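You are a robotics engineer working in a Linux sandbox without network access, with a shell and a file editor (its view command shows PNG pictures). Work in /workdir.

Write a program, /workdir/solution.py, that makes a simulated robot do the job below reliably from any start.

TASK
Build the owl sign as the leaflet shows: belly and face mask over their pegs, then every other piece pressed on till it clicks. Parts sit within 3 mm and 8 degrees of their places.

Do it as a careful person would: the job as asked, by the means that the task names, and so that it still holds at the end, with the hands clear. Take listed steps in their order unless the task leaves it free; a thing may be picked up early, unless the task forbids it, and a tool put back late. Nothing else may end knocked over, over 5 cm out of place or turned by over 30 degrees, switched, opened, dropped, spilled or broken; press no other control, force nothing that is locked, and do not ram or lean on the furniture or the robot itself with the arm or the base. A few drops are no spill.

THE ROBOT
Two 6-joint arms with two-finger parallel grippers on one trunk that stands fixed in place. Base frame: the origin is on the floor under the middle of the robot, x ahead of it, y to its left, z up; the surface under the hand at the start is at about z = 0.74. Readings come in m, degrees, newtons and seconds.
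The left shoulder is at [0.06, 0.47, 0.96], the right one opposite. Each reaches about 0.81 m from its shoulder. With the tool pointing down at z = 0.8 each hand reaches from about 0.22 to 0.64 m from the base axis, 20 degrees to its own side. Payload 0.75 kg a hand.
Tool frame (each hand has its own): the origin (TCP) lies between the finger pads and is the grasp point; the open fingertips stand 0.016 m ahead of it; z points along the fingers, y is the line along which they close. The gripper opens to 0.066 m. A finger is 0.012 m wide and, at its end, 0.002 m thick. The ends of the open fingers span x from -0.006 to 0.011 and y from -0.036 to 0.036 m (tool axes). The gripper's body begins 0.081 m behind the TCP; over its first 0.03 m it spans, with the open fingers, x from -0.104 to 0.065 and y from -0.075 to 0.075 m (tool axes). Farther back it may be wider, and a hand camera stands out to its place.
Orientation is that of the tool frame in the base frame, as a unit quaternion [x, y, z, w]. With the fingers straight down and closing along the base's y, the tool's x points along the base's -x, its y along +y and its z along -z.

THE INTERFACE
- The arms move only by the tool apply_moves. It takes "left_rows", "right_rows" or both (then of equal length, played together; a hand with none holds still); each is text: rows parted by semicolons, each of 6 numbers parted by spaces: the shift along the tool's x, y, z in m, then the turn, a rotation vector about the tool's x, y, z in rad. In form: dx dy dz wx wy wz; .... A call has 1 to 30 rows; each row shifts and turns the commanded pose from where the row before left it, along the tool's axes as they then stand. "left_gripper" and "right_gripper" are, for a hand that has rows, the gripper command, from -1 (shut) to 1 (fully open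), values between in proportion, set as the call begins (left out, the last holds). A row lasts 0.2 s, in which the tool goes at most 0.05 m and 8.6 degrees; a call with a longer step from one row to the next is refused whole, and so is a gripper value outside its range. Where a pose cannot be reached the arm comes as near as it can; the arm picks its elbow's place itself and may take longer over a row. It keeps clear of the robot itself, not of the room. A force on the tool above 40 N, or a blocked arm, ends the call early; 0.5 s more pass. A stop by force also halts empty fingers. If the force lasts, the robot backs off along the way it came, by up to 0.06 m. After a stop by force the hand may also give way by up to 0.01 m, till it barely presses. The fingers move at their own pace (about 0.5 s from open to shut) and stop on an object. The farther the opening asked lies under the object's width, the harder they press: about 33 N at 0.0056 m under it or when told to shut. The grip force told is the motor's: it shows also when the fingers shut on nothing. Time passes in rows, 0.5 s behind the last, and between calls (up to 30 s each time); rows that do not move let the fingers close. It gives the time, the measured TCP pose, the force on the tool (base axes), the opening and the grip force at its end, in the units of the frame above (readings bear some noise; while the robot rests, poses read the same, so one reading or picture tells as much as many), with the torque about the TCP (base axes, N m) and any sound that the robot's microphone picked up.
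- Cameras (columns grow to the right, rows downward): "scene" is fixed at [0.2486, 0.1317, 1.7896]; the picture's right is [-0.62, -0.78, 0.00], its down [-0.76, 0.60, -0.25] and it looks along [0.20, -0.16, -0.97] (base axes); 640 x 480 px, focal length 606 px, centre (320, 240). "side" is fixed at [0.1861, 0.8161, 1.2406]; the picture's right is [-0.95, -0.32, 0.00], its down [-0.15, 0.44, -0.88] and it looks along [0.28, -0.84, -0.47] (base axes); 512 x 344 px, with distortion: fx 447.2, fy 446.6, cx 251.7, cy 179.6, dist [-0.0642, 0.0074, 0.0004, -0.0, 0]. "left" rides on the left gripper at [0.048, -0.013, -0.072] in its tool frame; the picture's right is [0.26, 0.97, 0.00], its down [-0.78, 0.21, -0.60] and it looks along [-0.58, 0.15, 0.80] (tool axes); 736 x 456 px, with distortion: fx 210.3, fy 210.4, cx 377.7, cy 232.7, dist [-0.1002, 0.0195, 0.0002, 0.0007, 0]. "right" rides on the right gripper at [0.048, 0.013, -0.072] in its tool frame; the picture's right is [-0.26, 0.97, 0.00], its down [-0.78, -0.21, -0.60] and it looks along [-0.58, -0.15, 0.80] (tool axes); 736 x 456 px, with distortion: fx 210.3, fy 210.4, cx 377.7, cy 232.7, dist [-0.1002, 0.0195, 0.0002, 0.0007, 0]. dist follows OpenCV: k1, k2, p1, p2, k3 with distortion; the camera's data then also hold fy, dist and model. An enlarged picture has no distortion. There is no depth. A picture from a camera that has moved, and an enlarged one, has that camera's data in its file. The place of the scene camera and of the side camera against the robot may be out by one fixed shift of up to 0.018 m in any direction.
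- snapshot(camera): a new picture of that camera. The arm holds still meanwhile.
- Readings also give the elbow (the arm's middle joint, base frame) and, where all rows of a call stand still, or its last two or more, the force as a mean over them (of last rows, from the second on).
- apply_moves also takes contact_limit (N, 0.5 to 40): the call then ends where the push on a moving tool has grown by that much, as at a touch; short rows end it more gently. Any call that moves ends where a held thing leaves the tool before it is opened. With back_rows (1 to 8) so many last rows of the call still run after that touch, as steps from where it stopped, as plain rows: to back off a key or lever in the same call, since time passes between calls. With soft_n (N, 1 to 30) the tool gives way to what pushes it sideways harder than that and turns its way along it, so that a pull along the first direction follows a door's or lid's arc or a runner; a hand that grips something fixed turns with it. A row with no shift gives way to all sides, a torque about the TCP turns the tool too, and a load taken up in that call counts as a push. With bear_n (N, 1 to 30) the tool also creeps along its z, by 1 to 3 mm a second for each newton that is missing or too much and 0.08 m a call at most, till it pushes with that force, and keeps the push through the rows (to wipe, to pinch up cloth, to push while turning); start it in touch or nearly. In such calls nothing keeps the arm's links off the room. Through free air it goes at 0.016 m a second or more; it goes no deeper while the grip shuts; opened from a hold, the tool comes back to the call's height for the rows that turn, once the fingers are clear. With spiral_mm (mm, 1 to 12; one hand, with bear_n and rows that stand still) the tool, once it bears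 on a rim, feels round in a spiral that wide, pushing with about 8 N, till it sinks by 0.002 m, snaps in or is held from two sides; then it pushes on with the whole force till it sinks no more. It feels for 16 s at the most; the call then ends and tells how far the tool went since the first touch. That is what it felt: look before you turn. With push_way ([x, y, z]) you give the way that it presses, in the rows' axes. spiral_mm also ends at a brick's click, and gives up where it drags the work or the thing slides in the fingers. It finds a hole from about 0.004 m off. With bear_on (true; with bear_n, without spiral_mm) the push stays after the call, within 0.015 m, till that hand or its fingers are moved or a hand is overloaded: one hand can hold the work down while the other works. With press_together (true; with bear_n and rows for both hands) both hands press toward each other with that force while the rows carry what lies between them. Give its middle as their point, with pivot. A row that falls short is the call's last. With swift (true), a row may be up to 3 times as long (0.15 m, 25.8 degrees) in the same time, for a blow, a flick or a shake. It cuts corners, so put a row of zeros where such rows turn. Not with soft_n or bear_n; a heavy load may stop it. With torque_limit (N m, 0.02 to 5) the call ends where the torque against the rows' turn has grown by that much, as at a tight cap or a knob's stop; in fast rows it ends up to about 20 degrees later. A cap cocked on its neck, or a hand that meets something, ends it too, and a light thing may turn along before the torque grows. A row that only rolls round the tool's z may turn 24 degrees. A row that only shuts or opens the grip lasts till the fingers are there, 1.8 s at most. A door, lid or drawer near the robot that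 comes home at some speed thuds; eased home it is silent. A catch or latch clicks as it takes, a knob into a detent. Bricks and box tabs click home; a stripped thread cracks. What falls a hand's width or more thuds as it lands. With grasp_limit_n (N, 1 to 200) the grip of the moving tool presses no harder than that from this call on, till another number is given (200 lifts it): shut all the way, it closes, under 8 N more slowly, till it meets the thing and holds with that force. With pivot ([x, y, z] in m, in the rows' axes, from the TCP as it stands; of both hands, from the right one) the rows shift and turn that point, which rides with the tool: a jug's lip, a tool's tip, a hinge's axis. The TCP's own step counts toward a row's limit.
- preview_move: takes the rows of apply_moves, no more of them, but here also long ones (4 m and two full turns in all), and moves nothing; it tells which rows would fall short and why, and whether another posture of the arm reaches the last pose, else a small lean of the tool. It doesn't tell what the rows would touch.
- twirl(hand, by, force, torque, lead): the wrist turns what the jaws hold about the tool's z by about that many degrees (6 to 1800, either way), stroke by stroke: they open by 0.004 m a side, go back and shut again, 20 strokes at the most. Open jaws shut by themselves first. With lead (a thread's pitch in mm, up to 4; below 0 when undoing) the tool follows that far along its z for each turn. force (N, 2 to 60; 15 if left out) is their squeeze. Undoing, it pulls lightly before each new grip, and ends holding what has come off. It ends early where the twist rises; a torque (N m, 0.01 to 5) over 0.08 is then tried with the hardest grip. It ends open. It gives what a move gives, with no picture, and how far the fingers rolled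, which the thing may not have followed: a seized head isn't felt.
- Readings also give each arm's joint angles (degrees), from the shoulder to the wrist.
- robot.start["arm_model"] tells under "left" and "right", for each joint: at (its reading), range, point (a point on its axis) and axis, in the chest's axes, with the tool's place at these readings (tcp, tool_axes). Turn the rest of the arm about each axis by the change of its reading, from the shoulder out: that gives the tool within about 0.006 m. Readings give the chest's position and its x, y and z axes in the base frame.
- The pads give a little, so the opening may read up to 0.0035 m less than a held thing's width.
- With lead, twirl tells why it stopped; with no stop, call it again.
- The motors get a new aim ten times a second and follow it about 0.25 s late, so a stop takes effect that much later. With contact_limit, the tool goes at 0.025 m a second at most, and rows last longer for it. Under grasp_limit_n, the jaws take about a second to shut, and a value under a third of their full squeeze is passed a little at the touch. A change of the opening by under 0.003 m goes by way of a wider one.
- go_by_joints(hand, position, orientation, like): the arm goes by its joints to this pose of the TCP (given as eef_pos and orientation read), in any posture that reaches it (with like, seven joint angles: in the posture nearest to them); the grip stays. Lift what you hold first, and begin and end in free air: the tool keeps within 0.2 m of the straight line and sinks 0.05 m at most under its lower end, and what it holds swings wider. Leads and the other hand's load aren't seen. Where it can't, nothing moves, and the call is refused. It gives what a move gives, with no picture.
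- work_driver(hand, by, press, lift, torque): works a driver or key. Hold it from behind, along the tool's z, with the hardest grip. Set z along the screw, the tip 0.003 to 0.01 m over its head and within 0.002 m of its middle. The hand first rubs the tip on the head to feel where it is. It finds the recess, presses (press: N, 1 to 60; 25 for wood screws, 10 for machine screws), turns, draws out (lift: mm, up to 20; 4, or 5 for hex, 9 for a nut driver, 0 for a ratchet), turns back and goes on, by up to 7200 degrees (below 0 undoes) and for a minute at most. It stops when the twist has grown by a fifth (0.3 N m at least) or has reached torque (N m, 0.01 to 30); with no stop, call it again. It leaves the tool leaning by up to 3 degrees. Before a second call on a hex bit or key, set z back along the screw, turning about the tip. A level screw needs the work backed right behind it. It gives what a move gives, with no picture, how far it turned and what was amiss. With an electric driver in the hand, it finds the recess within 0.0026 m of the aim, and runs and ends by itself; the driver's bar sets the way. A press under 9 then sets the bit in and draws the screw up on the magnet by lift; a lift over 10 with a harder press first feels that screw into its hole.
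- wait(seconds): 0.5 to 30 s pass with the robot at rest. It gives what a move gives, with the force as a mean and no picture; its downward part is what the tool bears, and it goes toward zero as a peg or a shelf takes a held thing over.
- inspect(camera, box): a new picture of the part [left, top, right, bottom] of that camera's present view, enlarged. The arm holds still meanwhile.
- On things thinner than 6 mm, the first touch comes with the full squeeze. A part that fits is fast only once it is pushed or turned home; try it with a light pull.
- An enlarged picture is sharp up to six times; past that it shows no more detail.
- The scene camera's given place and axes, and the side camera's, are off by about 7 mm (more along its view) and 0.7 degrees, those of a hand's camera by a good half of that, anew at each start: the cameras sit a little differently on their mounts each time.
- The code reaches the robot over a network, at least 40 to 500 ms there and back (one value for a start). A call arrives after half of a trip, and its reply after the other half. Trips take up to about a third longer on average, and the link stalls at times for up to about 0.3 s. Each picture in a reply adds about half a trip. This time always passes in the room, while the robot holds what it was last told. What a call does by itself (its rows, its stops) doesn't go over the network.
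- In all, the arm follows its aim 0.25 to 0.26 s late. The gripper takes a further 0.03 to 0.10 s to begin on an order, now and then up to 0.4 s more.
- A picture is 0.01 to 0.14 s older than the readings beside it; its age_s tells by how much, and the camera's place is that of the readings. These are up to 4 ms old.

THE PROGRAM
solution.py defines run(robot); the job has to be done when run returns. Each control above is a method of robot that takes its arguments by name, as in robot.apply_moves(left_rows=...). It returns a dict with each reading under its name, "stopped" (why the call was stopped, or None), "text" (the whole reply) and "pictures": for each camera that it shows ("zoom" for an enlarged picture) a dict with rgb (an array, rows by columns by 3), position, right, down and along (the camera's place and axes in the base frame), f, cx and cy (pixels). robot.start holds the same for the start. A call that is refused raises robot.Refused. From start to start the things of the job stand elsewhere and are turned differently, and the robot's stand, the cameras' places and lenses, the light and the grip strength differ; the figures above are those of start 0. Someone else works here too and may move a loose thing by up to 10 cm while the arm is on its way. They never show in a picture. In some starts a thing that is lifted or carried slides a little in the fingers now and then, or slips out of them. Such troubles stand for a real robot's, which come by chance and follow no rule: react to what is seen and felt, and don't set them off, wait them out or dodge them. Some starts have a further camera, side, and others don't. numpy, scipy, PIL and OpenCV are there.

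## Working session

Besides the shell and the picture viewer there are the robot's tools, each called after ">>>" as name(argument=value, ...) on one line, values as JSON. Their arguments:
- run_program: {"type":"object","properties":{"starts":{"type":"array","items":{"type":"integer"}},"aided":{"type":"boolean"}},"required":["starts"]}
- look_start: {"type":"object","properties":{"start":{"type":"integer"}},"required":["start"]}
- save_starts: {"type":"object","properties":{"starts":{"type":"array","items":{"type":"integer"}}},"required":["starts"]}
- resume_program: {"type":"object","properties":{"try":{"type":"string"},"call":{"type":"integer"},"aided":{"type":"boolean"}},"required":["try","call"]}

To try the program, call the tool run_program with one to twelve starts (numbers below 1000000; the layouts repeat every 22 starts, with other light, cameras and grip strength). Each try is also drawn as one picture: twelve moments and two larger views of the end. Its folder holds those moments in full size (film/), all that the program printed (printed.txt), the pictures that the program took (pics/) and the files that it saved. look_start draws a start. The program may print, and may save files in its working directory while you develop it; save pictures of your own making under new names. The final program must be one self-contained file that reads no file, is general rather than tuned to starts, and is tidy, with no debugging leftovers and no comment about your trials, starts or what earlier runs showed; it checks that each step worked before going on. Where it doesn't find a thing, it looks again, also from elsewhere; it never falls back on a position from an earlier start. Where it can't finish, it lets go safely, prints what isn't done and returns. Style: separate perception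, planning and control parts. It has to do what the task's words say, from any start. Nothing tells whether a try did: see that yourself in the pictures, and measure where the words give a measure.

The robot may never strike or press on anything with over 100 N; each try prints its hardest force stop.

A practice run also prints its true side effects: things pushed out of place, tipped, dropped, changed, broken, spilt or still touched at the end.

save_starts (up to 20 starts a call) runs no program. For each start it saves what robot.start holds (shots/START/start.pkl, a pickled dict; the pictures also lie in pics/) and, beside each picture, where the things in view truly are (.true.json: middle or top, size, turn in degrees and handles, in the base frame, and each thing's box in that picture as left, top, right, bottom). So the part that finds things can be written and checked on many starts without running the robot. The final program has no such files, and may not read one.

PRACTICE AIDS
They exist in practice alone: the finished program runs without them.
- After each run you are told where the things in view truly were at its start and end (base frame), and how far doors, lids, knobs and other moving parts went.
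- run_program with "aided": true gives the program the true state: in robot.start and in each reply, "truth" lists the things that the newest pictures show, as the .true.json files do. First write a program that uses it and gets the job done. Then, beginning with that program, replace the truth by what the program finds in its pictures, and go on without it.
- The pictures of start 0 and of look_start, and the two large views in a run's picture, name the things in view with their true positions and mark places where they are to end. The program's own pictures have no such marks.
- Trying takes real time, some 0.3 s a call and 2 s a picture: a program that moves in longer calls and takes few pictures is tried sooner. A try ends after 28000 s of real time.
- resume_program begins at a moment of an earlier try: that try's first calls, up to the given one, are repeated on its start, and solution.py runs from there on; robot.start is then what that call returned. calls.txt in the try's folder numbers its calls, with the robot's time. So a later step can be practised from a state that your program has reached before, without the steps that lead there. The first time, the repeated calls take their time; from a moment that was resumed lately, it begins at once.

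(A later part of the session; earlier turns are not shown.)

```bash
cd /workdir; wc -l src/*.py; cat src/d_search.py
```

```text
   208 src/a_geometry.py
   171 src/b_models.py
   205 src/c_vision.py
    69 src/d_cameras.py
   307 src/d_search.py
   104 src/e_kinematics.py
   119 src/f_world.py
   362 src/g_planner.py
   158 src/h_arm.py
   424 src/i_task.py
  2127 total


# ----------------------------------------------------------------------------
# Perception: finding things whose place is not known
# ----------------------------------------------------------------------------

WORK_LOW, WORK_HIGH = np.array([0.16, -0.58]), np.array([0.86, 0.58])

# For each colour: how to weigh the log colours, the range in which its pieces stand out, and their hues.
TINTS = {"orange": ((1, -0.8, -0.2), (0.22, 0.75), (25, 70)), "red": ((1, -1, 0), (0.25, 0.9), (-30, 28)),
         "yellow": ((0.3, 0.7, -1), (0.35, 1.1), (68, 105)), "green": ((-0.7, 1, -0.3), (0.08, 0.4), (100, 170)),
         "white": ((0, 0.2, 0.8), (4.5, 5.58), None)}


class Plan:
    """A view redrawn as from straight above, true for things at height z."""

    def __init__(self, view, z, cell, low=WORK_LOW, high=WORK_HIGH):
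        self.low, self.z, self.cell = np.asarray(low), z, cell
        columns, rows = np.ceil((high - self.low) / cell).astype(int)
        self.grid = self.points(np.stack(np.meshgrid(np.arange(columns), np.arange(rows)), -1))
        pixels = view.project(self.grid)
        self.seen = view.shows(pixels, view.cover())
        self.logs = log_colour(view.colours(pixels))

    def points(self, cells):
        return with_z(self.low + np.asarray(cells) * self.cell, self.z)

    def cells(self, points):
        return (points[..., :2] - self.low) / self.cell

    def channel(self, weights):
        return self.logs @ np.array(weights, np.float32)

    def match(self, values, pattern, extent, yaws):
        """The flat pose at which a pattern of weights agrees best with the values."""
        axis = np.arange(-int(extent / self.cell), int(extent / self.cell) + 1) * self.cell / MM
        kernel = pattern(np.stack(np.meshgrid(axis, axis), -1)).astype(np.float32)
        values = np.where(self.seen, values, 0).astype(np.float32)

        def best_at(yaw):
            warp = cv2.getRotationMatrix2D((len(axis) // 2,) * 2, -np.degrees(yaw), 1)
            agreement = cv2.filter2D(values, -1, cv2.warpAffine(kernel, warp, kernel.shape),
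                                     borderType=cv2.BORDER_CONSTANT)
            _, score, _, cell = cv2.minMaxLoc(agreement)
            return score, cell, yaw
        yaw = max(map(best_at, yaws))[2]
        _, cell, yaw = max(map(best_at, yaw + np.linspace(-0.6, 0.6, 9) * (yaws[1] - yaws[0])))
        return flat_pose(*self.points(cell), yaw)

    def blobs(self, tint, smallest, largest, allowed):
        """The borders, in cells, of patches of this colour with an area in the range, in square millimetres."""
        weights, span, _ = TINTS[tint]
        values = cv2.GaussianBlur(self.channel(weights), (0, 0), 0.6)
        for level in np.linspace(*span, 24 if tint == "white" else 12):
            patches = ((values > level) & self.seen).astype(np.uint8)
            patches = cv2.morphologyEx(patches, cv2.MORPH_OPEN, np.ones((2, 2), np.uint8))
            borders, family = cv2.findContours(patches, cv2.RETR_CCOMP, cv2.CHAIN_APPROX_NONE)
            for border, links in zip(borders, family[0] if borders else ()):
                if links[3] < 0 and smallest < cv2.contourArea(border) * (self.cell / MM) ** 2 < largest:
                    if allowed(self.points(border[:, 0].mean(0))):
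                        yield border[:, 0] - 0.5


def rim(shape, width):
    """Weights of 1 just inside a shape and -1 just outside."""
    return lambda p: -np.sign(shape(p)) * (np.abs(shape(p)) < width)


def plaque_models(done):
    return [PLAQUE] + [kind.model.top_at(place) for kind, place in done if kind.clicks]


def find_plaque(view, z, done):
    plan = Plan(view, z, 3 * MM)
    blueness = np.clip((plan.channel((-1, 0, 1)) - 0.1) / 0.15, -1, 1)
    guess = plan.match(blueness, lambda p: -np.sign(SKY(p)) * (BASE(p) < 12), 0.165, np.radians(np.arange(0, 360, 6)))
    leeway = [0.02, 0.02, 0.03, 0.03, 0.03, 0.1]
    return fit_edges(plaque_models(done), view, guess, 6 * MM, leeway, mounted(guess, done))


def find_board(view, z):
    plan = Plan(view, z, 2.5 * MM)
    greyness = plan.channel((-1, 0, 1))
    greyness = np.clip(greyness - cv2.blur(np.minimum(greyness, -0.1), (25, 25)), -0.06, 0.06)
    return plan.match(greyness, rim(BOARD, 12), 0.38, np.radians(np.arange(-90, 90, 3)))


def find_leaflet(view, z):
    """The pose of the middle of the leaflet's front edge, with x toward its back."""
    plan = Plan(view, z, 3 * MM)
    whiteness = plan.channel((-1, 0, 2))
    whiteness = np.clip(whiteness - np.median(whiteness[plan.seen]), -0.1, 0.7)
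    return plan.match(whiteness, lambda p: rim(LEAFLET, 12)(p) * (p[..., 0] < 30), 0.23,
                      np.radians(np.arange(-60, 60, 3)))


TRIAL_TILTS = np.array([(0.0, 0.0, 0.0)] + [(tilt * np.cos(way), tilt * np.sin(way), 0) for tilt in (0.25, 0.5, 0.72)
                                            for way in np.arange(8) * np.pi / 4])
TRIAL_YAWS = np.array([turn(yaw * UP) for yaw in np.arange(48) * np.pi / 24])
LYING = np.concatenate([turn(tilt) @ TRIAL_YAWS for tilt in TRIAL_TILTS])


def standing_axes(kind):
    """The ways a piece can stand on its side: on the edges of its hull that lie under its middle."""
    hull = cv2.convexHull(np.float32(kind.ring - kind.middle)[:, :2] / MM, clockwise=False)[:, 0]
    edges = np.roll(hull, -1, 0) - hull
    share = -np.sum(hull * edges, 1) / norm(edges) ** 2
    feet = edges[(share > 0) & (share < 1) | (norm(edges) > 8)]
    spins = np.unique(np.round(-np.arctan2(feet[:, 1], feet[:, 0]) / 0.15)) * 0.15
    return np.concatenate([TRIAL_YAWS @ turn((np.pi / 2, 0, 0)) @ turn(spin * UP) for spin in spins])


def guess_poses(kind, plan, border, eye, trials):
    """Poses that would show the piece with this border, the likeliest first, and how many mm each is off."""
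    centre = centroid(border)[0]
    reach = int(1.3 * kind.radius / plan.cell) + 4
    away = np.ones((2 * reach + 1,) * 2, np.uint8)
    local = np.clip(np.rint(border - centre).astype(int) + reach, 0, 2 * reach)
    away[local[:, 1], local[:, 0]] = 0
    gaps = cv2.distanceTransform(away, cv2.DIST_L2, 3) * plan.cell / MM
    middle = plan.points(centre)
    trials = trials[trials[:, :, 2] @ unit(eye - middle) > 0.2]
    rays = middle - eye + (kind.ring[::1 + len(kind.ring) // 60] - kind.middle) @ np.swapaxes(trials, -1, -2)
    rings = eye + rays * (plan.z - eye[2]) / np.minimum(rays[..., 2:], -0.01)
    cells = np.clip(np.rint(plan.cells(rings) - centre).astype(int) + reach, 0, 2 * reach)
    misses = np.sqrt(np.mean(gaps[cells[..., 1], cells[..., 0]] ** 2, -1)) + 0.35 * angle_between(trials[:, :, 2], UP)
    guesses = []
    for _ in range(4):
        axes = trials[np.argmin(misses)]
        guesses.append((misses.min(), make_pose(middle - axes @ kind.middle, axes)))
        apart = angle_between(trials[:, :, 0], axes[:, 0]) * (kind is not EYE)
        misses[(angle_between(trials[:, :, 2], axes[:, 2]) < 0.45) & (apart < 0.8)] = np.inf
    return guesses


def has_tint(kind, colour):
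    red, green = -np.diff(colour)
    hues = TINTS[kind.tint][2]
    if hues is None:
        return np.hypot(red, green) < 0.42 and colour.mean() > 4.2
    return np.hypot(red, green) > 0.25 and hues[0] < np.degrees(np.arctan2(green, red)) < hues[1]


def shows_back(kind, view, pose, blocked):
    """Whether the face in view is the piece's back, which has dark sockets and no pupil."""
    centres, circle = kind.sockets[:, None] * (1, 1, 0), TRIAL_YAWS[::3, :, 0]
    inner, outer = (seen_logs(view, apply(pose, np.vstack(centres + radius * MM * circle)), blocked).mean(1)
                    for radius in ((6.5, 13) if kind is EYE else (1.8, 5.8)))
    if not kind.clicks or min(len(inner), len(outer)) < 8:
        return False
    return (np.percentile(outer, 25) - np.percentile(inner, 70) > 0.15) != (kind is EYE)


def merit(kind, view, fit, blocked):
    """How well a fit explains the picture, about 1 at best: edges, colour, dark walls and engraving count."""
    model, pose = kind.model, fit.pose
    top = seen_logs(view, apply(pose, model.inner_points[0]), blocked)
    if len(top) < 5 or not has_tint(kind, np.median(top, 0)) or shows_back(kind, view, pose, blocked):
        return 0.0
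    score = fit.support - 0.3 * min(fit.error, 1)
    lines = seen_logs(view, apply(pose, kind.engraving), blocked)
    if len(lines) > 10:
        score += np.clip(top.mean() - lines.mean(), -0.1, 0.3)
    points, normals = apply(pose, model.points[model.is_foot]), model.normals[model.is_foot] @ pose[:3, :3].T
    facing = np.sum(normals * unit(view.eye - points), 1)
    for chosen, offset, dark in ((facing > 0.25, 0.0, True), (facing < -0.05, 1.3 * MM, False)):
        down = 0.6 if dark else 0.0
        beside = seen_logs(view, (points + (1 - down) * THICKNESS * pose[:3, 2] + offset * normals)[chosen], blocked)
        wrong = (beside[:, 1] < min(np.median(top[:, 1]) - 0.2, 4.35)) != dark
        score -= 0.3 * wrong.sum() / len(points)
    return score


def right_way_up(kind, view, pose, blocked):
    """The belly's outline is the same both ways round; its scallops tell which way it lies."""
    if kind is not BELLY:
        return pose
    ways = [pose, pose @ flat_pose(0, 0, 0, np.pi)]
    pixels = view.project(np.array([apply(way, kind.engraving) for way in ways]))
    return ways[np.argmin(np.sum(log_colour(view.colours(pixels)).mean(-1) * view.shows(pixels, blocked).all(0), 1))]


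def best_fit(kind, view, guesses):
    """The merit and pose of the best fit from any of these guesses, and the share of the outline that confirms it."""
    blocked = view.cover()
    fits = [fit_edges([kind.model], view, pose, 3 * MM, [0.01, 0.01, 0.005, 0.15, 0.15, 0.3]) for pose in guesses]
    for fit in fits:
        fit.pose = right_way_up(kind, view, fit.pose, blocked)
    best = max(fits, key=lambda fit: merit(kind, view, fit, blocked) - 0.1 * tilt_of(fit.pose))
    return merit(kind, view, best, blocked), best.pose, best.count / np.sum(~kind.model.is_foot)


def fits_by_patch(kind, view, plan, allowed, trials):
    """Merits and poses from patches of the kind's colour that have its shape."""
    spots = [guess_poses(kind, plan, border, view.eye, trials)
             for border in plan.blobs(kind.tint, 0.4 * kind.area, 1.3 * kind.area, allowed)]
    tried = []
    for guesses in sorted(spots, key=lambda guesses: guesses[0][0]):
        least, place = guesses[0][0], apply(guesses[0][1], kind.middle)
        if least < 3 and len(tried) < 4 and all(norm(place - other) > 0.012 for other in tried):
            tried.append(place)
            yield best_fit(kind, view, [pose for miss, pose in guesses if miss < least + 1.2])[:2]


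def fits_by_outline(kind, view, z, allowed):
    """Merits and poses from edges that run like the outline of a lying piece, which may be partly hidden or shaded."""
    plan = Plan(view, z, 1.5 * MM)
    edges = plan.channel(TINTS[kind.tint][0])
    edges = np.clip(edges - cv2.blur(edges, (7, 7)), -0.06, 0.06)
    plan.seen &= allowed(plan.grid)
    for _ in range(3):
        guess = plan.match(edges, rim(kind.shape, 3), kind.radius + 0.01, np.radians(np.arange(0, 360, 8)))
        cv2.fillPoly(edges, [np.rint(plan.cells(apply(guess, kind.ring))).astype(np.int32)], 0)
        score, pose, share = best_fit(kind, view, [guess])
        if score > 0.6 and share > 0.4 and allowed(apply(pose, kind.middle)):
            yield score, pose


def find_pieces(kinds, view, z, allowed, trials=LYING):
    """One piece for each of these kinds, as far as the view shows them, as (merit, kind, pose), the surest first."""
    plan, found = Plan(view, z, MM), []
    for kind in set(kinds):
        fits = list(fits_by_patch(kind, view, plan, allowed, trials))
        if sum(score > 0.7 for score, _ in fits) < kinds.count(kind):
            fits += fits_by_outline(kind, view, z, allowed)
        found += [(score, kind, pose) for score, pose in fits]
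    pieces, wanted = [], list(kinds)
    for score, kind, pose in sorted(found, key=lambda piece: -piece[0]):
        if score > 0.4 and kind in wanted and all(norm(pose[:2, 3] - other[:2, 3]) > 0.015 for _, _, other in pieces):
            wanted.remove(kind)
            pieces.append((score, kind, pose))
    return pieces


def find_patches(kind, view, z, allowed):
    """The middles of the clearest patches of the kind's colour, whatever their shape."""
    plan = Plan(view, z, MM)
    middles = plan.points(np.reshape([border.mean(0) for border in
                                      plan.blobs(kind.tint, 0.08 * kind.area, 1.3 * kind.area, allowed)], (-1, 2)))
    patches = []
    while len(middles) and len(patches) < 3:
        together = norm(middles[:, None] - middles) < 0.015
        group = together[np.argmax(together.sum(1))]
        patches.append(middles[group].mean(0))
        middles = middles[~group]
    return patches


def fit_piece(kind, view, pose, reach, leeway, solids=(), axes=np.eye(3)):
    """Fit a piece; if part of its outline is left unexplained, go on from there with a longer reach."""
    fit = fit_edges([kind.model], view, pose, reach, leeway, solids, axes)
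    if 0.4 < fit.support < 0.93:
        again = fit_edges([kind.model], view, fit.pose, 9 * MM, leeway, solids, axes)
        return max(fit, again, key=lambda one: one.support)
    return fit


def refine_piece(kind, view, guess, solids, reach):
    """The merit and pose of the best fit near a guess whose tilt may be wrong."""
    middle = apply(guess, kind.middle)
    level = shifted(levelled(guess), middle - apply(levelled(guess), kind.middle))
    starts = [level, guess, level] + [turned_about(level, tilt, middle) for tilt in TRIAL_TILTS[9:17]]
    blocked = view.cover(solids, guess)
    best, pose = -np.inf, guess
    for rank, start in enumerate(starts):
        if rank < 2 or best < 0.85:
            tilt = 0.2 if rank else 0.01
            fit = fit_piece(kind, view, start, reach, [0.01, 0.01, 0.006, tilt, tilt, 0.3], solids)
            fit.pose = right_way_up(kind, view, fit.pose, blocked)
            score = merit(kind, view, fit, blocked) - 0.08 * angle_between(fit.pose[:3, 2], guess[:3, 2])
            if score > best:
                best, pose = score, fit.pose
    return best, pose


def between_fingers(kind, pose, tool):
    """The piece's pose shifted along the line of closing till it lies midway between the fingertips."""
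    ring = apply(inverse(tool) @ pose, kind.felt_ring - 0.6 * THICKNESS * UP) - TIP
    span = ring[np.abs(ring[:, 0]) <= max(TIP_HALF_WIDTH, np.abs(ring[:, 0]).min()), 1]
    return shifted(pose, -(span.max() + span.min()) / 2 * tool[:3, 1])


def refine_load(kind, view, guess, tool):
    """The best fit of a held piece, which may have turned, sagged or slid between the fingers."""
    best, tip = Fit(guess), apply(tool, TIP)
    way = np.cross(tool[:3, 1], guess[:3, 2])
    for spin, sag, slide in sorted(itertools.product(range(-4, 5), (0, -1.2, 1.2), (0, -1.1, 1.1)), key=norm):
        if best.support < (0.93 if norm([spin, sag, slide]) < 1.8 else 0.75) and (abs(spin) < 2 or not sag * slide):
            start = turned_about(guess, 0.17 * spin * guess[:3, 2] + 0.2 * sag * tool[:3, 1], tip)
            start = between_fingers(kind, shifted(start, 5 * MM * slide * way), tool)
            fit = fit_piece(kind, view, start, 3.5 * MM, [2.5 * MM, 1.5 * MM, 2 * MM, 0.06, 0.1, 0.1], (), tool[:3, :3])
            if fit.support > best.support + 0.06 * (best.support > 0):
                best = fit
    return best


def refine_plaque(view, guess, done, doubt):
    """The best fit of the plaque and the pieces on it, near a guess that may be off by as much as doubt."""
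    models, best = plaque_models(done), Fit(guess)
    for x, y in sorted(itertools.product((0, -1, 1), repeat=2), key=norm):
        if best.support < 0.75:
            fit = Fit(shifted(guess, (doubt * x, doubt * y, 0)))
            for reach, leeway in ((max(0.7 * doubt, 3 * MM), (2 * doubt, 8 * doubt)), (2 * MM, (0.01, 0.05))):
                fit = fit_edges(models, view, fit.pose, reach, np.repeat(leeway, 3), mounted(fit.pose, done))
            best = max(best, fit, key=lambda one: one.support)
    return best
```

```bash
cd /workdir; cat src/i_task.py
```

```text
# ----------------------------------------------------------------------------
# Control: going places and looking at things
# ----------------------------------------------------------------------------

PLAQUE_TOP = 0.759
COMPASS = np.array([(1, 0, 0), (0, 1, 0), (-1, 0, 0), (0, -1, 0)], float)
SEARCH_SPOTS = [(0.3, 0.12), (0.55, 0.3), (0.32, 0.4), (0.3, -0.12), (0.55, -0.3), (0.32, -0.4)]


class Scout:
    """Takes the arms and their cameras about, and keeps what is known of the table up to date."""

    def __init__(self, robot):
        self.link = Link(robot)
        self.arms = [Arm(self.link, side) for side in ("left", "right")]
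        self.scene = Camera(self.link, "scene")
        self.scene_pose = None
        self.world = None

    def park(self, arm):
        if not arm.is_parked:
            goal = make_pose((0.25, np.copysign(0.53, arm.chain.shoulder[1]), 1.02), tool_axes(0.0, 0.0))
            arm.follow(travel_path(self.world, arm, goal) if self.world else [goal], 0.04, FULL_OPENING)
            arm.is_parked = True

    def travel(self, arm, goal, opening=None):
        for other in self.arms:
            if other is not arm:
                self.park(other)
        arm.follow(travel_path(self.world, arm, goal), 0.02 if arm.load else 0.03, opening)

    def overview(self):
        """The scene camera's view of the table with the arms out of the way; the plaque is found in it."""
        for arm in self.arms:
            self.park(arm)
        corners = np.array([(x, y, PLAQUE_TOP) for x in (0.2, 0.8) for y in (-0.52, 0.52)])
        view = self.scene.mosaic(apply(inverse(self.scene.lens.given_pose), corners), 2.2)
        if self.world:
            view.pose = self.scene_pose
            fit = refine_plaque(view, self.world.plaque, self.world.done, 2 * MM)
            if fit.support < 0.6:
                fit = find_plaque(view, PLAQUE_TOP, self.world.done)
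        else:
            fit = find_plaque(view, PLAQUE_TOP, [])
        if fit.support < 0.4:
            raise Setback("the plaque is not to be seen")
        level = flat_pose(*view.on_level(view.project(fit.pose[:3, 3]), PLAQUE_TOP), yaw_of(fit.pose))
        if self.world:
            self.world.plaque = level if tilt_of(fit.pose) < 0.03 else fit.pose
        else:
            self.scene_pose = view.pose = level @ inverse(fit.pose) @ view.pose
            board = find_board(view, PLAQUE_TOP - THICKNESS)
            self.world = World(level, board, find_leaflet(view, board[2, 3] - BOARD_THICKNESS))
        return view

    def note_pieces(self, kinds, view, on_plaque, trials=LYING):
        z = PLAQUE_TOP + (10 if on_plaque else -3) * MM
        allowed = functools.partial(self.world.may_hold_piece, on_plaque=on_plaque)
        for _, kind, pose in find_pieces(kinds, view, z, allowed, trials):
            self.world.note(kind, pose, view.eye)

    def survey(self):
        """Find the plaque and the pieces that are not on it yet. Returns the view."""
        view = self.overview()
        self.world.loose = []
        for on_plaque in (False, True):
            self.note_pieces(self.world.missing(), view, on_plaque)
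        self.world.drop_false_leads()
        return view

    def search(self, kind, overview):
        """Look with the hand cameras till a piece of this kind is seen: round patches of its colour, then all over."""
        world, trials = self.world, np.concatenate([LYING, standing_axes(kind)])
        patches = find_patches(kind, overview, PLAQUE_TOP - 3 * MM, lambda spot: world.may_hold_piece(spot, False))
        looks = [(patch, 0.09 * side + 0.05 * UP, side, 0.05) for patch in patches for side in COMPASS]
        looks += [(with_z(spot, world.table), 0.13 * UP, None, 0.2) for spot in (world.plaque[:2, 3], *SEARCH_SPOTS)]
        for point, offset, side, radius in looks:
            with contextlib.suppress(Setback):
                arm, pose = upright_pose(world, self.arms, point + offset, side)
                self.travel(arm, pose, FULL_OPENING)
                self.note_pieces([kind], arm.look(point + radius * COMPASS), True, trials)
            if world.of_kind(kind):
                return
        raise Setback(f"the {kind.name} is nowhere to be seen")

    def locate(self, kind, place):
        """The loose piece of this kind that is nearest to the place. One on its side has to be seen from close by."""
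        view = self.survey()
        self.world.loose = [piece for piece in self.world.loose if piece.kind is not kind or not piece.stands]
        if not self.world.of_kind(kind):
            self.search(kind, view)
        return min(self.world.of_kind(kind), key=lambda piece: norm(piece.middle - (self.world.plaque @ place)[:3, 3]))

    def see_plaque(self, arm, doubt):
        """The plaque's pose by the hand's camera, which looks farther afield if the plaque has been moved."""
        world = self.world
        for is_lost in (False, True):
            view = arm.look(apply(world.plaque, PLAQUE_LAYERS[0][1] * (2.2 if is_lost else 1.1)))
            view.foreground += [piece.solid() for piece in world.loose + ([arm.held()] if arm.load else [])]
            guess = find_plaque(view, PLAQUE_TOP, world.done).pose if is_lost else world.plaque
            fit = refine_plaque(view, guess, world.done, doubt)
            if fit.support > 0.6 and fit.count > 80:
                return fit.pose
        raise Setback("the plaque is not where it was")

    def calibrate(self, arm):
        """Learn the arm's errors from views of the plaque, which has to lie still meanwhile."""
        arm.calibration.forget()
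        plaque, misfit = self.world.plaque, 0.0
        for rank, pose in enumerate(calibration_poses(self.world, arm, 5)):
            self.travel(arm, pose)
            seen = self.see_plaque(arm, (12 if rank == 0 else 7) * MM)
            misfit = arm.calibration.learn(arm.joints, inverse(arm.pose @ arm.mount) @ seen, plaque)
        self.overview()
        if misfit > 6 or norm(difference(self.world.plaque, plaque)[:2]) > 2 * MM:
            arm.calibration.forget()
            raise Setback("the views of the plaque disagree")

    def see_piece(self, arm, piece):
        """Correct the piece's pose by the hand's camera, which looks farther afield if the piece is not there."""
        kind, solids = piece.kind, self.world.solids(piece)
        view = arm.look(piece.middle + (kind.radius + 0.015) * COMPASS)
        score, pose = refine_piece(kind, view, piece.pose, solids, 5 * MM)
        if score < 0.75:
            view = arm.look(piece.middle + (kind.radius + 0.05) * COMPASS)
            for _, _, guess in find_pieces([kind], view, piece.middle[2],
                                           lambda point: self.world.may_hold_piece(point, True, piece)):
                score, pose = max((score, pose), refine_piece(kind, view, guess, solids, 3 * MM),
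                                  key=lambda option: option[0])
        if score < 0.55:
            self.world.false_leads.append(piece)
            raise Setback(f"the {kind.name} is not where it was")
        piece.pose = pose

    def see_load(self, arm):
        """Correct the pose of the piece in the hand."""
        kind = arm.load.kind
        if arm.opening < 6 * MM:
            raise Setback(f"the {kind.name} is not in the hand")
        around = kind.middle + (kind.ring - kind.middle) * (1 + 0.008 / kind.radius)
        view = arm.look(apply(arm.held().pose, around))
        fit = refine_load(kind, view, arm.held().pose, arm.pose)
        if fit.support < 0.45:
            raise Setback(f"the {kind.name} sits oddly in the hand")
        arm.load.pose = inverse(arm.pose) @ fit.pose


# ----------------------------------------------------------------------------
# The job
# ----------------------------------------------------------------------------

ATTEMPTS = 8
GRIPPED_FORCE, PRESS_FORCE = 16.0, 22.0
AIMING_BIASES = np.array([(0, 0, 0), (0, 0, 0), (1, 1, 0), (-1, -1, 0)]) * MM


class Builder(Scout):
    """Works through the leaflet's steps."""

    def __init__(self, robot):
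        super().__init__(robot)
        self.way_back, self.failed_placings = None, 0

    def clicks_due(self, *kinds):
        """How many pieces are snapped on once these have joined those that are done."""
        return sum(kind.clicks for kind in (*kinds, *(kind for kind, _ in self.world.done)))

    @contextlib.contextmanager
    def trying(self, kind, grasp):
        """Note the grasp as one to avoid, should a setback come of it."""
        try:
            yield
        except Setback:
            self.world.failed_grasps[kind].append(grasp)
            raise

    def shove(self, push):
        """Set the shut fingertips down at the push's first pose, and take them through the others."""
        arm, poses = push.arm, push.poses
        self.world.pushes.append(poses[0])
        self.travel(arm, shifted(poses[0], 0.03 * UP), 0.0)
        arm.approach(shifted(poses[0], 0.012 * UP), 1.5 * MM)
        if arm.lower(poses[0], 5 * MM) > 3.5 * MM:
            raise Setback("the fingers do not get down for a push")
        arm.follow(poses[1:], 2.5 * MM)
        arm.relax()
        arm.rise(0.03)

    def size_up(self, piece, place):
        """Plan a grasp from a close look at the piece, taken from over that grasp if there is one."""
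        pick, picks = Planner(self.world, self.arms, piece, place).pick(), []
        for _ in range(3):
            arm, pose = pick.arm, pick.pose
            if arm is None:
                arm, pose = upright_pose(self.world, self.arms, within_reach(self.arms, piece.middle))
            with self.trying(piece.kind, inverse(piece.pose) @ pose):
                self.travel(arm, shifted(pose, LOOK_HEIGHT * UP), FULL_OPENING)
                self.see_piece(arm, piece)
            pick = Planner(self.world, self.arms, piece, place).pick(Pick(0, arm, pose))
            if pick.arm is None or (pick.arm is arm and arm.miss(pick.pose) < 0.02):
                return pick
            picks.append(pick)
        return min(picks, key=lambda option: option.cost)

    def prepare(self, piece, place):
        """Push the piece over or along till it can be grasped. Returns the piece as it then lies, and the grasp."""
        for _ in range(4):
            pick = Pick() if piece.stands else self.size_up(piece, place)
            planner = Planner(self.world, self.arms, piece, place)
            push = planner.topple() if piece.stands else planner.nudge() if pick.cost > NUDGE_COST else Push()
            if pick.cost < push.cost + NUDGE_COST:
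                return piece, pick
            if push.arm is None:
                break
            self.shove(push)
            piece = self.locate(piece.kind, place)
        raise Setback(f"no grasp of the {piece.kind.name} is within reach")

    def take(self, piece, pick):
        """Grasp and lift the piece. Fingers that lean steeply get little hold, so they go as deep as they can."""
        arm, closing = pick.arm, pick.pose[:3, 1]
        back = unit(UP - closing[2] * closing)
        deeper = np.clip(angle_between(pick.pose[:3, 2], -piece.pose[:3, 2]) - 0.66, 0, 0.25) * 12 * MM
        with self.trying(piece.kind, inverse(piece.pose) @ pick.pose):
            if arm.miss(pick.pose) > 0.02:
                self.travel(arm, shifted(pick.pose, LOOK_HEIGHT * UP), FULL_OPENING)
            arm.approach(shifted(pick.pose, 10 * MM * back), 1.5 * MM, opening_for(pick.width))
            for height, step, slack in ((5 * MM, 7 * MM, 3 * MM), (-deeper, 4 * MM, 3.5 * MM + deeper)):
                if arm.lower(shifted(pick.pose, height * back), step) > slack:
                    raise Setback(f"the fingers do not get down beside the {piece.kind.name}")
            arm.close()
            self.world.loose.remove(piece)
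            arm.load, self.way_back = Piece(piece.kind, inverse(arm.pose) @ piece.pose), arm.pose
            arm.rise(30 * MM)
            self.see_load(arm)

    def lay_down(self, arm, pose):
        """Bring the tool to this pose, where the load lies on something, and let go."""
        self.travel(arm, shifted(pose, 0.02 * UP))
        arm.follow([shifted(pose, 7 * MM * UP)], 5 * MM)
        arm.lower(pose, 4 * MM)
        return self.let_go(arm, 2 * FINGER_ROOM)

    def let_go(self, arm, room):
        """Open before easing off, so that the hand cannot lift the piece again."""
        piece = arm.held()
        self.world.loose.append(piece)
        arm.load = None
        arm.open(arm.opening + room)
        arm.relax()
        arm.rise(LOOK_HEIGHT)
        return piece

    def placing(self, arm, place):
        """The planner for the held piece, and what each of its equal places costs with the grip as it is."""
        planner = Planner(self.world, self.arms, arm.held(), place)
        return planner, planner.placing_cost(arm, inverse(arm.load.pose)[None], arm.opening)[:, 0]

    def fetch(self, piece, place):
        """Get the piece into a hand in such a way that it can be put in its place. Returns that arm."""
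        for rounds in range(1, 6):
            piece, pick = self.prepare(piece, place)
            self.take(piece, pick)
            arm, grasp = pick.arm, inverse(pick.arm.load.pose)
            planner, costs = self.placing(arm, place)
            if costs.min() < (1 + rounds) * REGRASP_COST:
                return arm
            onward, rest = planner.best_rest(arm, grasp)
            if costs.min() < onward + rounds * REGRASP_COST:
                return arm
            if rounds > 1:
                self.world.failed_grasps[piece.kind].append(inverse(piece.pose) @ pick.pose)
            piece = self.lay_down(arm, rest if np.isfinite(onward) else self.way_back)
        raise Setback(f"no way of holding the {piece.kind.name} reaches its place")

    def hover(self, arm, place):
        """Hold the load just over its pegs. Returns the tool's pose at which it would be seated."""
        pegs = PEG_LENGTH + THICKNESS * (arm.load.kind is MASK)
        for _ in range(4):
            planner, costs = self.placing(arm, place)
            if not np.isfinite(costs.min()):
                raise Setback(f"the {arm.load.kind.name} cannot be put on as it is held")
            seat = lambda: self.world.plaque @ planner.places[np.argmin(costs)] @ inverse(arm.load.pose)
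            self.travel(arm, shifted(seat(), (pegs + 0.025) * UP))
            self.see_load(arm)
            self.world.plaque = self.see_plaque(arm, 4 * MM)
            if arm.miss(seat()) < 0.015:
                arm.approach(shifted(seat(), (pegs + MM) * UP), MM)
                return seat()
        raise Setback("the hand does not get over the pegs")

    def put_on(self, arm, place):
        """Lower the load over its pegs, press it if it is to click, and let go. Returns the piece.

        A piece with one socket may have tipped past its peg, so it is kept in the hand till it clicks, unless the
        fingers keep it from going down or all else has failed.
        """
        kind, due = arm.load.kind, self.clicks_due(arm.load.kind)
        has_clicked = lambda: kind.clicks and self.link.clicks >= due
        for bias in AIMING_BIASES:
            seat = shifted(self.hover(arm, place), bias)
            if arm.lower(shifted(seat, release_height(kind) * UP), 2.5 * MM) < 2.5 * MM:
                fingers_land = self.world.relief().clearance(apply(seat, finger_points(arm.opening))) < 0
                if kind.clicks:
                    arm.press(GRIPPED_FORCE, due, arm.height_over(seat) + 4 * MM)
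                if has_clicked() or len(kind.sockets) > 1 or fingers_land or self.failed_placings > 1:
                    return self.let_go(arm, 5 * MM)
            arm.relax()
            arm.rise(0.02)
            if has_clicked():
                arm.lower(seat, 4 * MM)
                return self.let_go(arm, 5 * MM)
        self.failed_placings += 1
        self.world.failed_grasps[kind].append(inverse(arm.load.pose))
        raise Setback(f"the {kind.name} does not go over its pegs")

    def offset(self, arm, piece, place):
        self.world.plaque = self.see_plaque(arm, 4 * MM)
        self.see_piece(arm, piece)
        return self.world.offset(piece, place)

    def press_on(self, piece, socket, force, due):
        """Press on a piece near one of its sockets with the shut fingertips. Returns the arm."""
        point = apply(piece.pose, (0.6 * socket + 0.4 * piece.kind.middle) * (1, 1, 0))
        arm, pose = upright_pose(self.world, self.arms, point)
        self.travel(arm, shifted(pose, 0.025 * UP), 0.0)
        arm.approach(shifted(pose, 5 * MM * UP), 1.5 * MM)
        arm.press(force, due, 0.025)
        arm.relax()
        arm.rise(LOOK_HEIGHT)
        arm.open(FULL_OPENING)
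        return arm

    def seat(self, piece, place, arm=None):
        """Whether the piece is all the way on. If it is only partly down its pegs, the fingertips press on it."""
        kind, due = piece.kind, self.clicks_due(piece.kind)
        has_clicked = lambda: kind.clicks and self.link.clicks >= due
        if arm is None:
            arm, pose = upright_pose(self.world, self.arms, piece.middle)
            self.travel(arm, shifted(pose, LOOK_HEIGHT * UP), FULL_OPENING)
        for socket in kind.sockets:
            if has_clicked():
                return True
            aside, height = self.offset(arm, piece, place)
            if aside > 4 * MM or (height < 2 * MM and not kind.clicks):
                return aside <= 4 * MM
            arm = self.press_on(piece, socket, *((PRESS_FORCE, due) if kind.clicks else (8.0, np.inf)))
        if has_clicked():
            return True
        aside, height = self.offset(arm, piece, place)
        return aside < 2.5 * MM and height < (1.5 if kind.clicks else 2) * MM

    def mount(self, kind, place):
        """One attempt at one of the leaflet's steps."""
        piece = self.locate(kind, place)
        if self.world.offset(piece, place)[0] > 8 * MM or not self.seat(piece, place):
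            arm = self.fetch(piece, place)
            piece = self.put_on(arm, place)
            if not self.seat(piece, place, arm):
                raise Setback(f"the {kind.name} is not seated")
        self.world.loose.remove(piece)

    def secure(self):
        """If fewer pieces are snapped on than should be, press on them again, the latest first."""
        due = self.clicks_due()
        if self.link.clicks < due:
            self.overview()
        for kind, place in reversed(self.world.done):
            for socket in kind.sockets:
                if kind.clicks and self.link.clicks < due:
                    self.press_on(Piece(kind, self.world.plaque @ place), socket, PRESS_FORCE, due)
        self.link.clicks = due

    def recover(self):
        """Put back what a hand still holds, and get the hands off the table."""
        for arm in self.arms:
            if arm.is_parked:
                continue
            with contextlib.suppress(Setback):
                arm.relax()
                if arm.load and arm.opening > 6 * MM:
                    arm.rise(0.02)
                    self.lay_down(arm, self.way_back)
            with contextlib.suppress(Setback):
                if arm.load and arm.opening > 6 * MM:
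                    arm.lower(shifted(arm.pose, -0.08 * UP), 4 * MM)
                    self.let_go(arm, 2 * FINGER_ROOM)
                arm.load = None
                arm.open(arm.opening + 5 * MM)
                arm.rise(0.03)

    def persist(self, action, *arguments):
        """Try something till it works. Returns whether it did."""
        for _ in range(ATTEMPTS):
            try:
                action(*arguments)
                return True
            except Setback as setback:
                print(f"Setback: {setback}.")
                self.recover()
        return False

    def build(self):
        """Returns the steps that are not done."""
        if not (self.persist(self.overview) and all(self.persist(self.calibrate, arm) for arm in self.arms)):
            return STEPS
        for number, step in enumerate(STEPS):
            self.failed_placings = 0
            if not self.persist(self.mount, *step):
                return STEPS[number:]
            self.world.done.append(step)
            if not self.persist(self.secure):
                return STEPS[number:]
        return []


def run(robot):
    builder = Builder(robot)
    left_over = builder.build()
    for arm in builder.arms:
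        builder.persist(builder.park, arm)
    print("Not done: " + ", ".join(kind.name for kind, _ in left_over) + "." if left_over else "The owl sign is built.")
```

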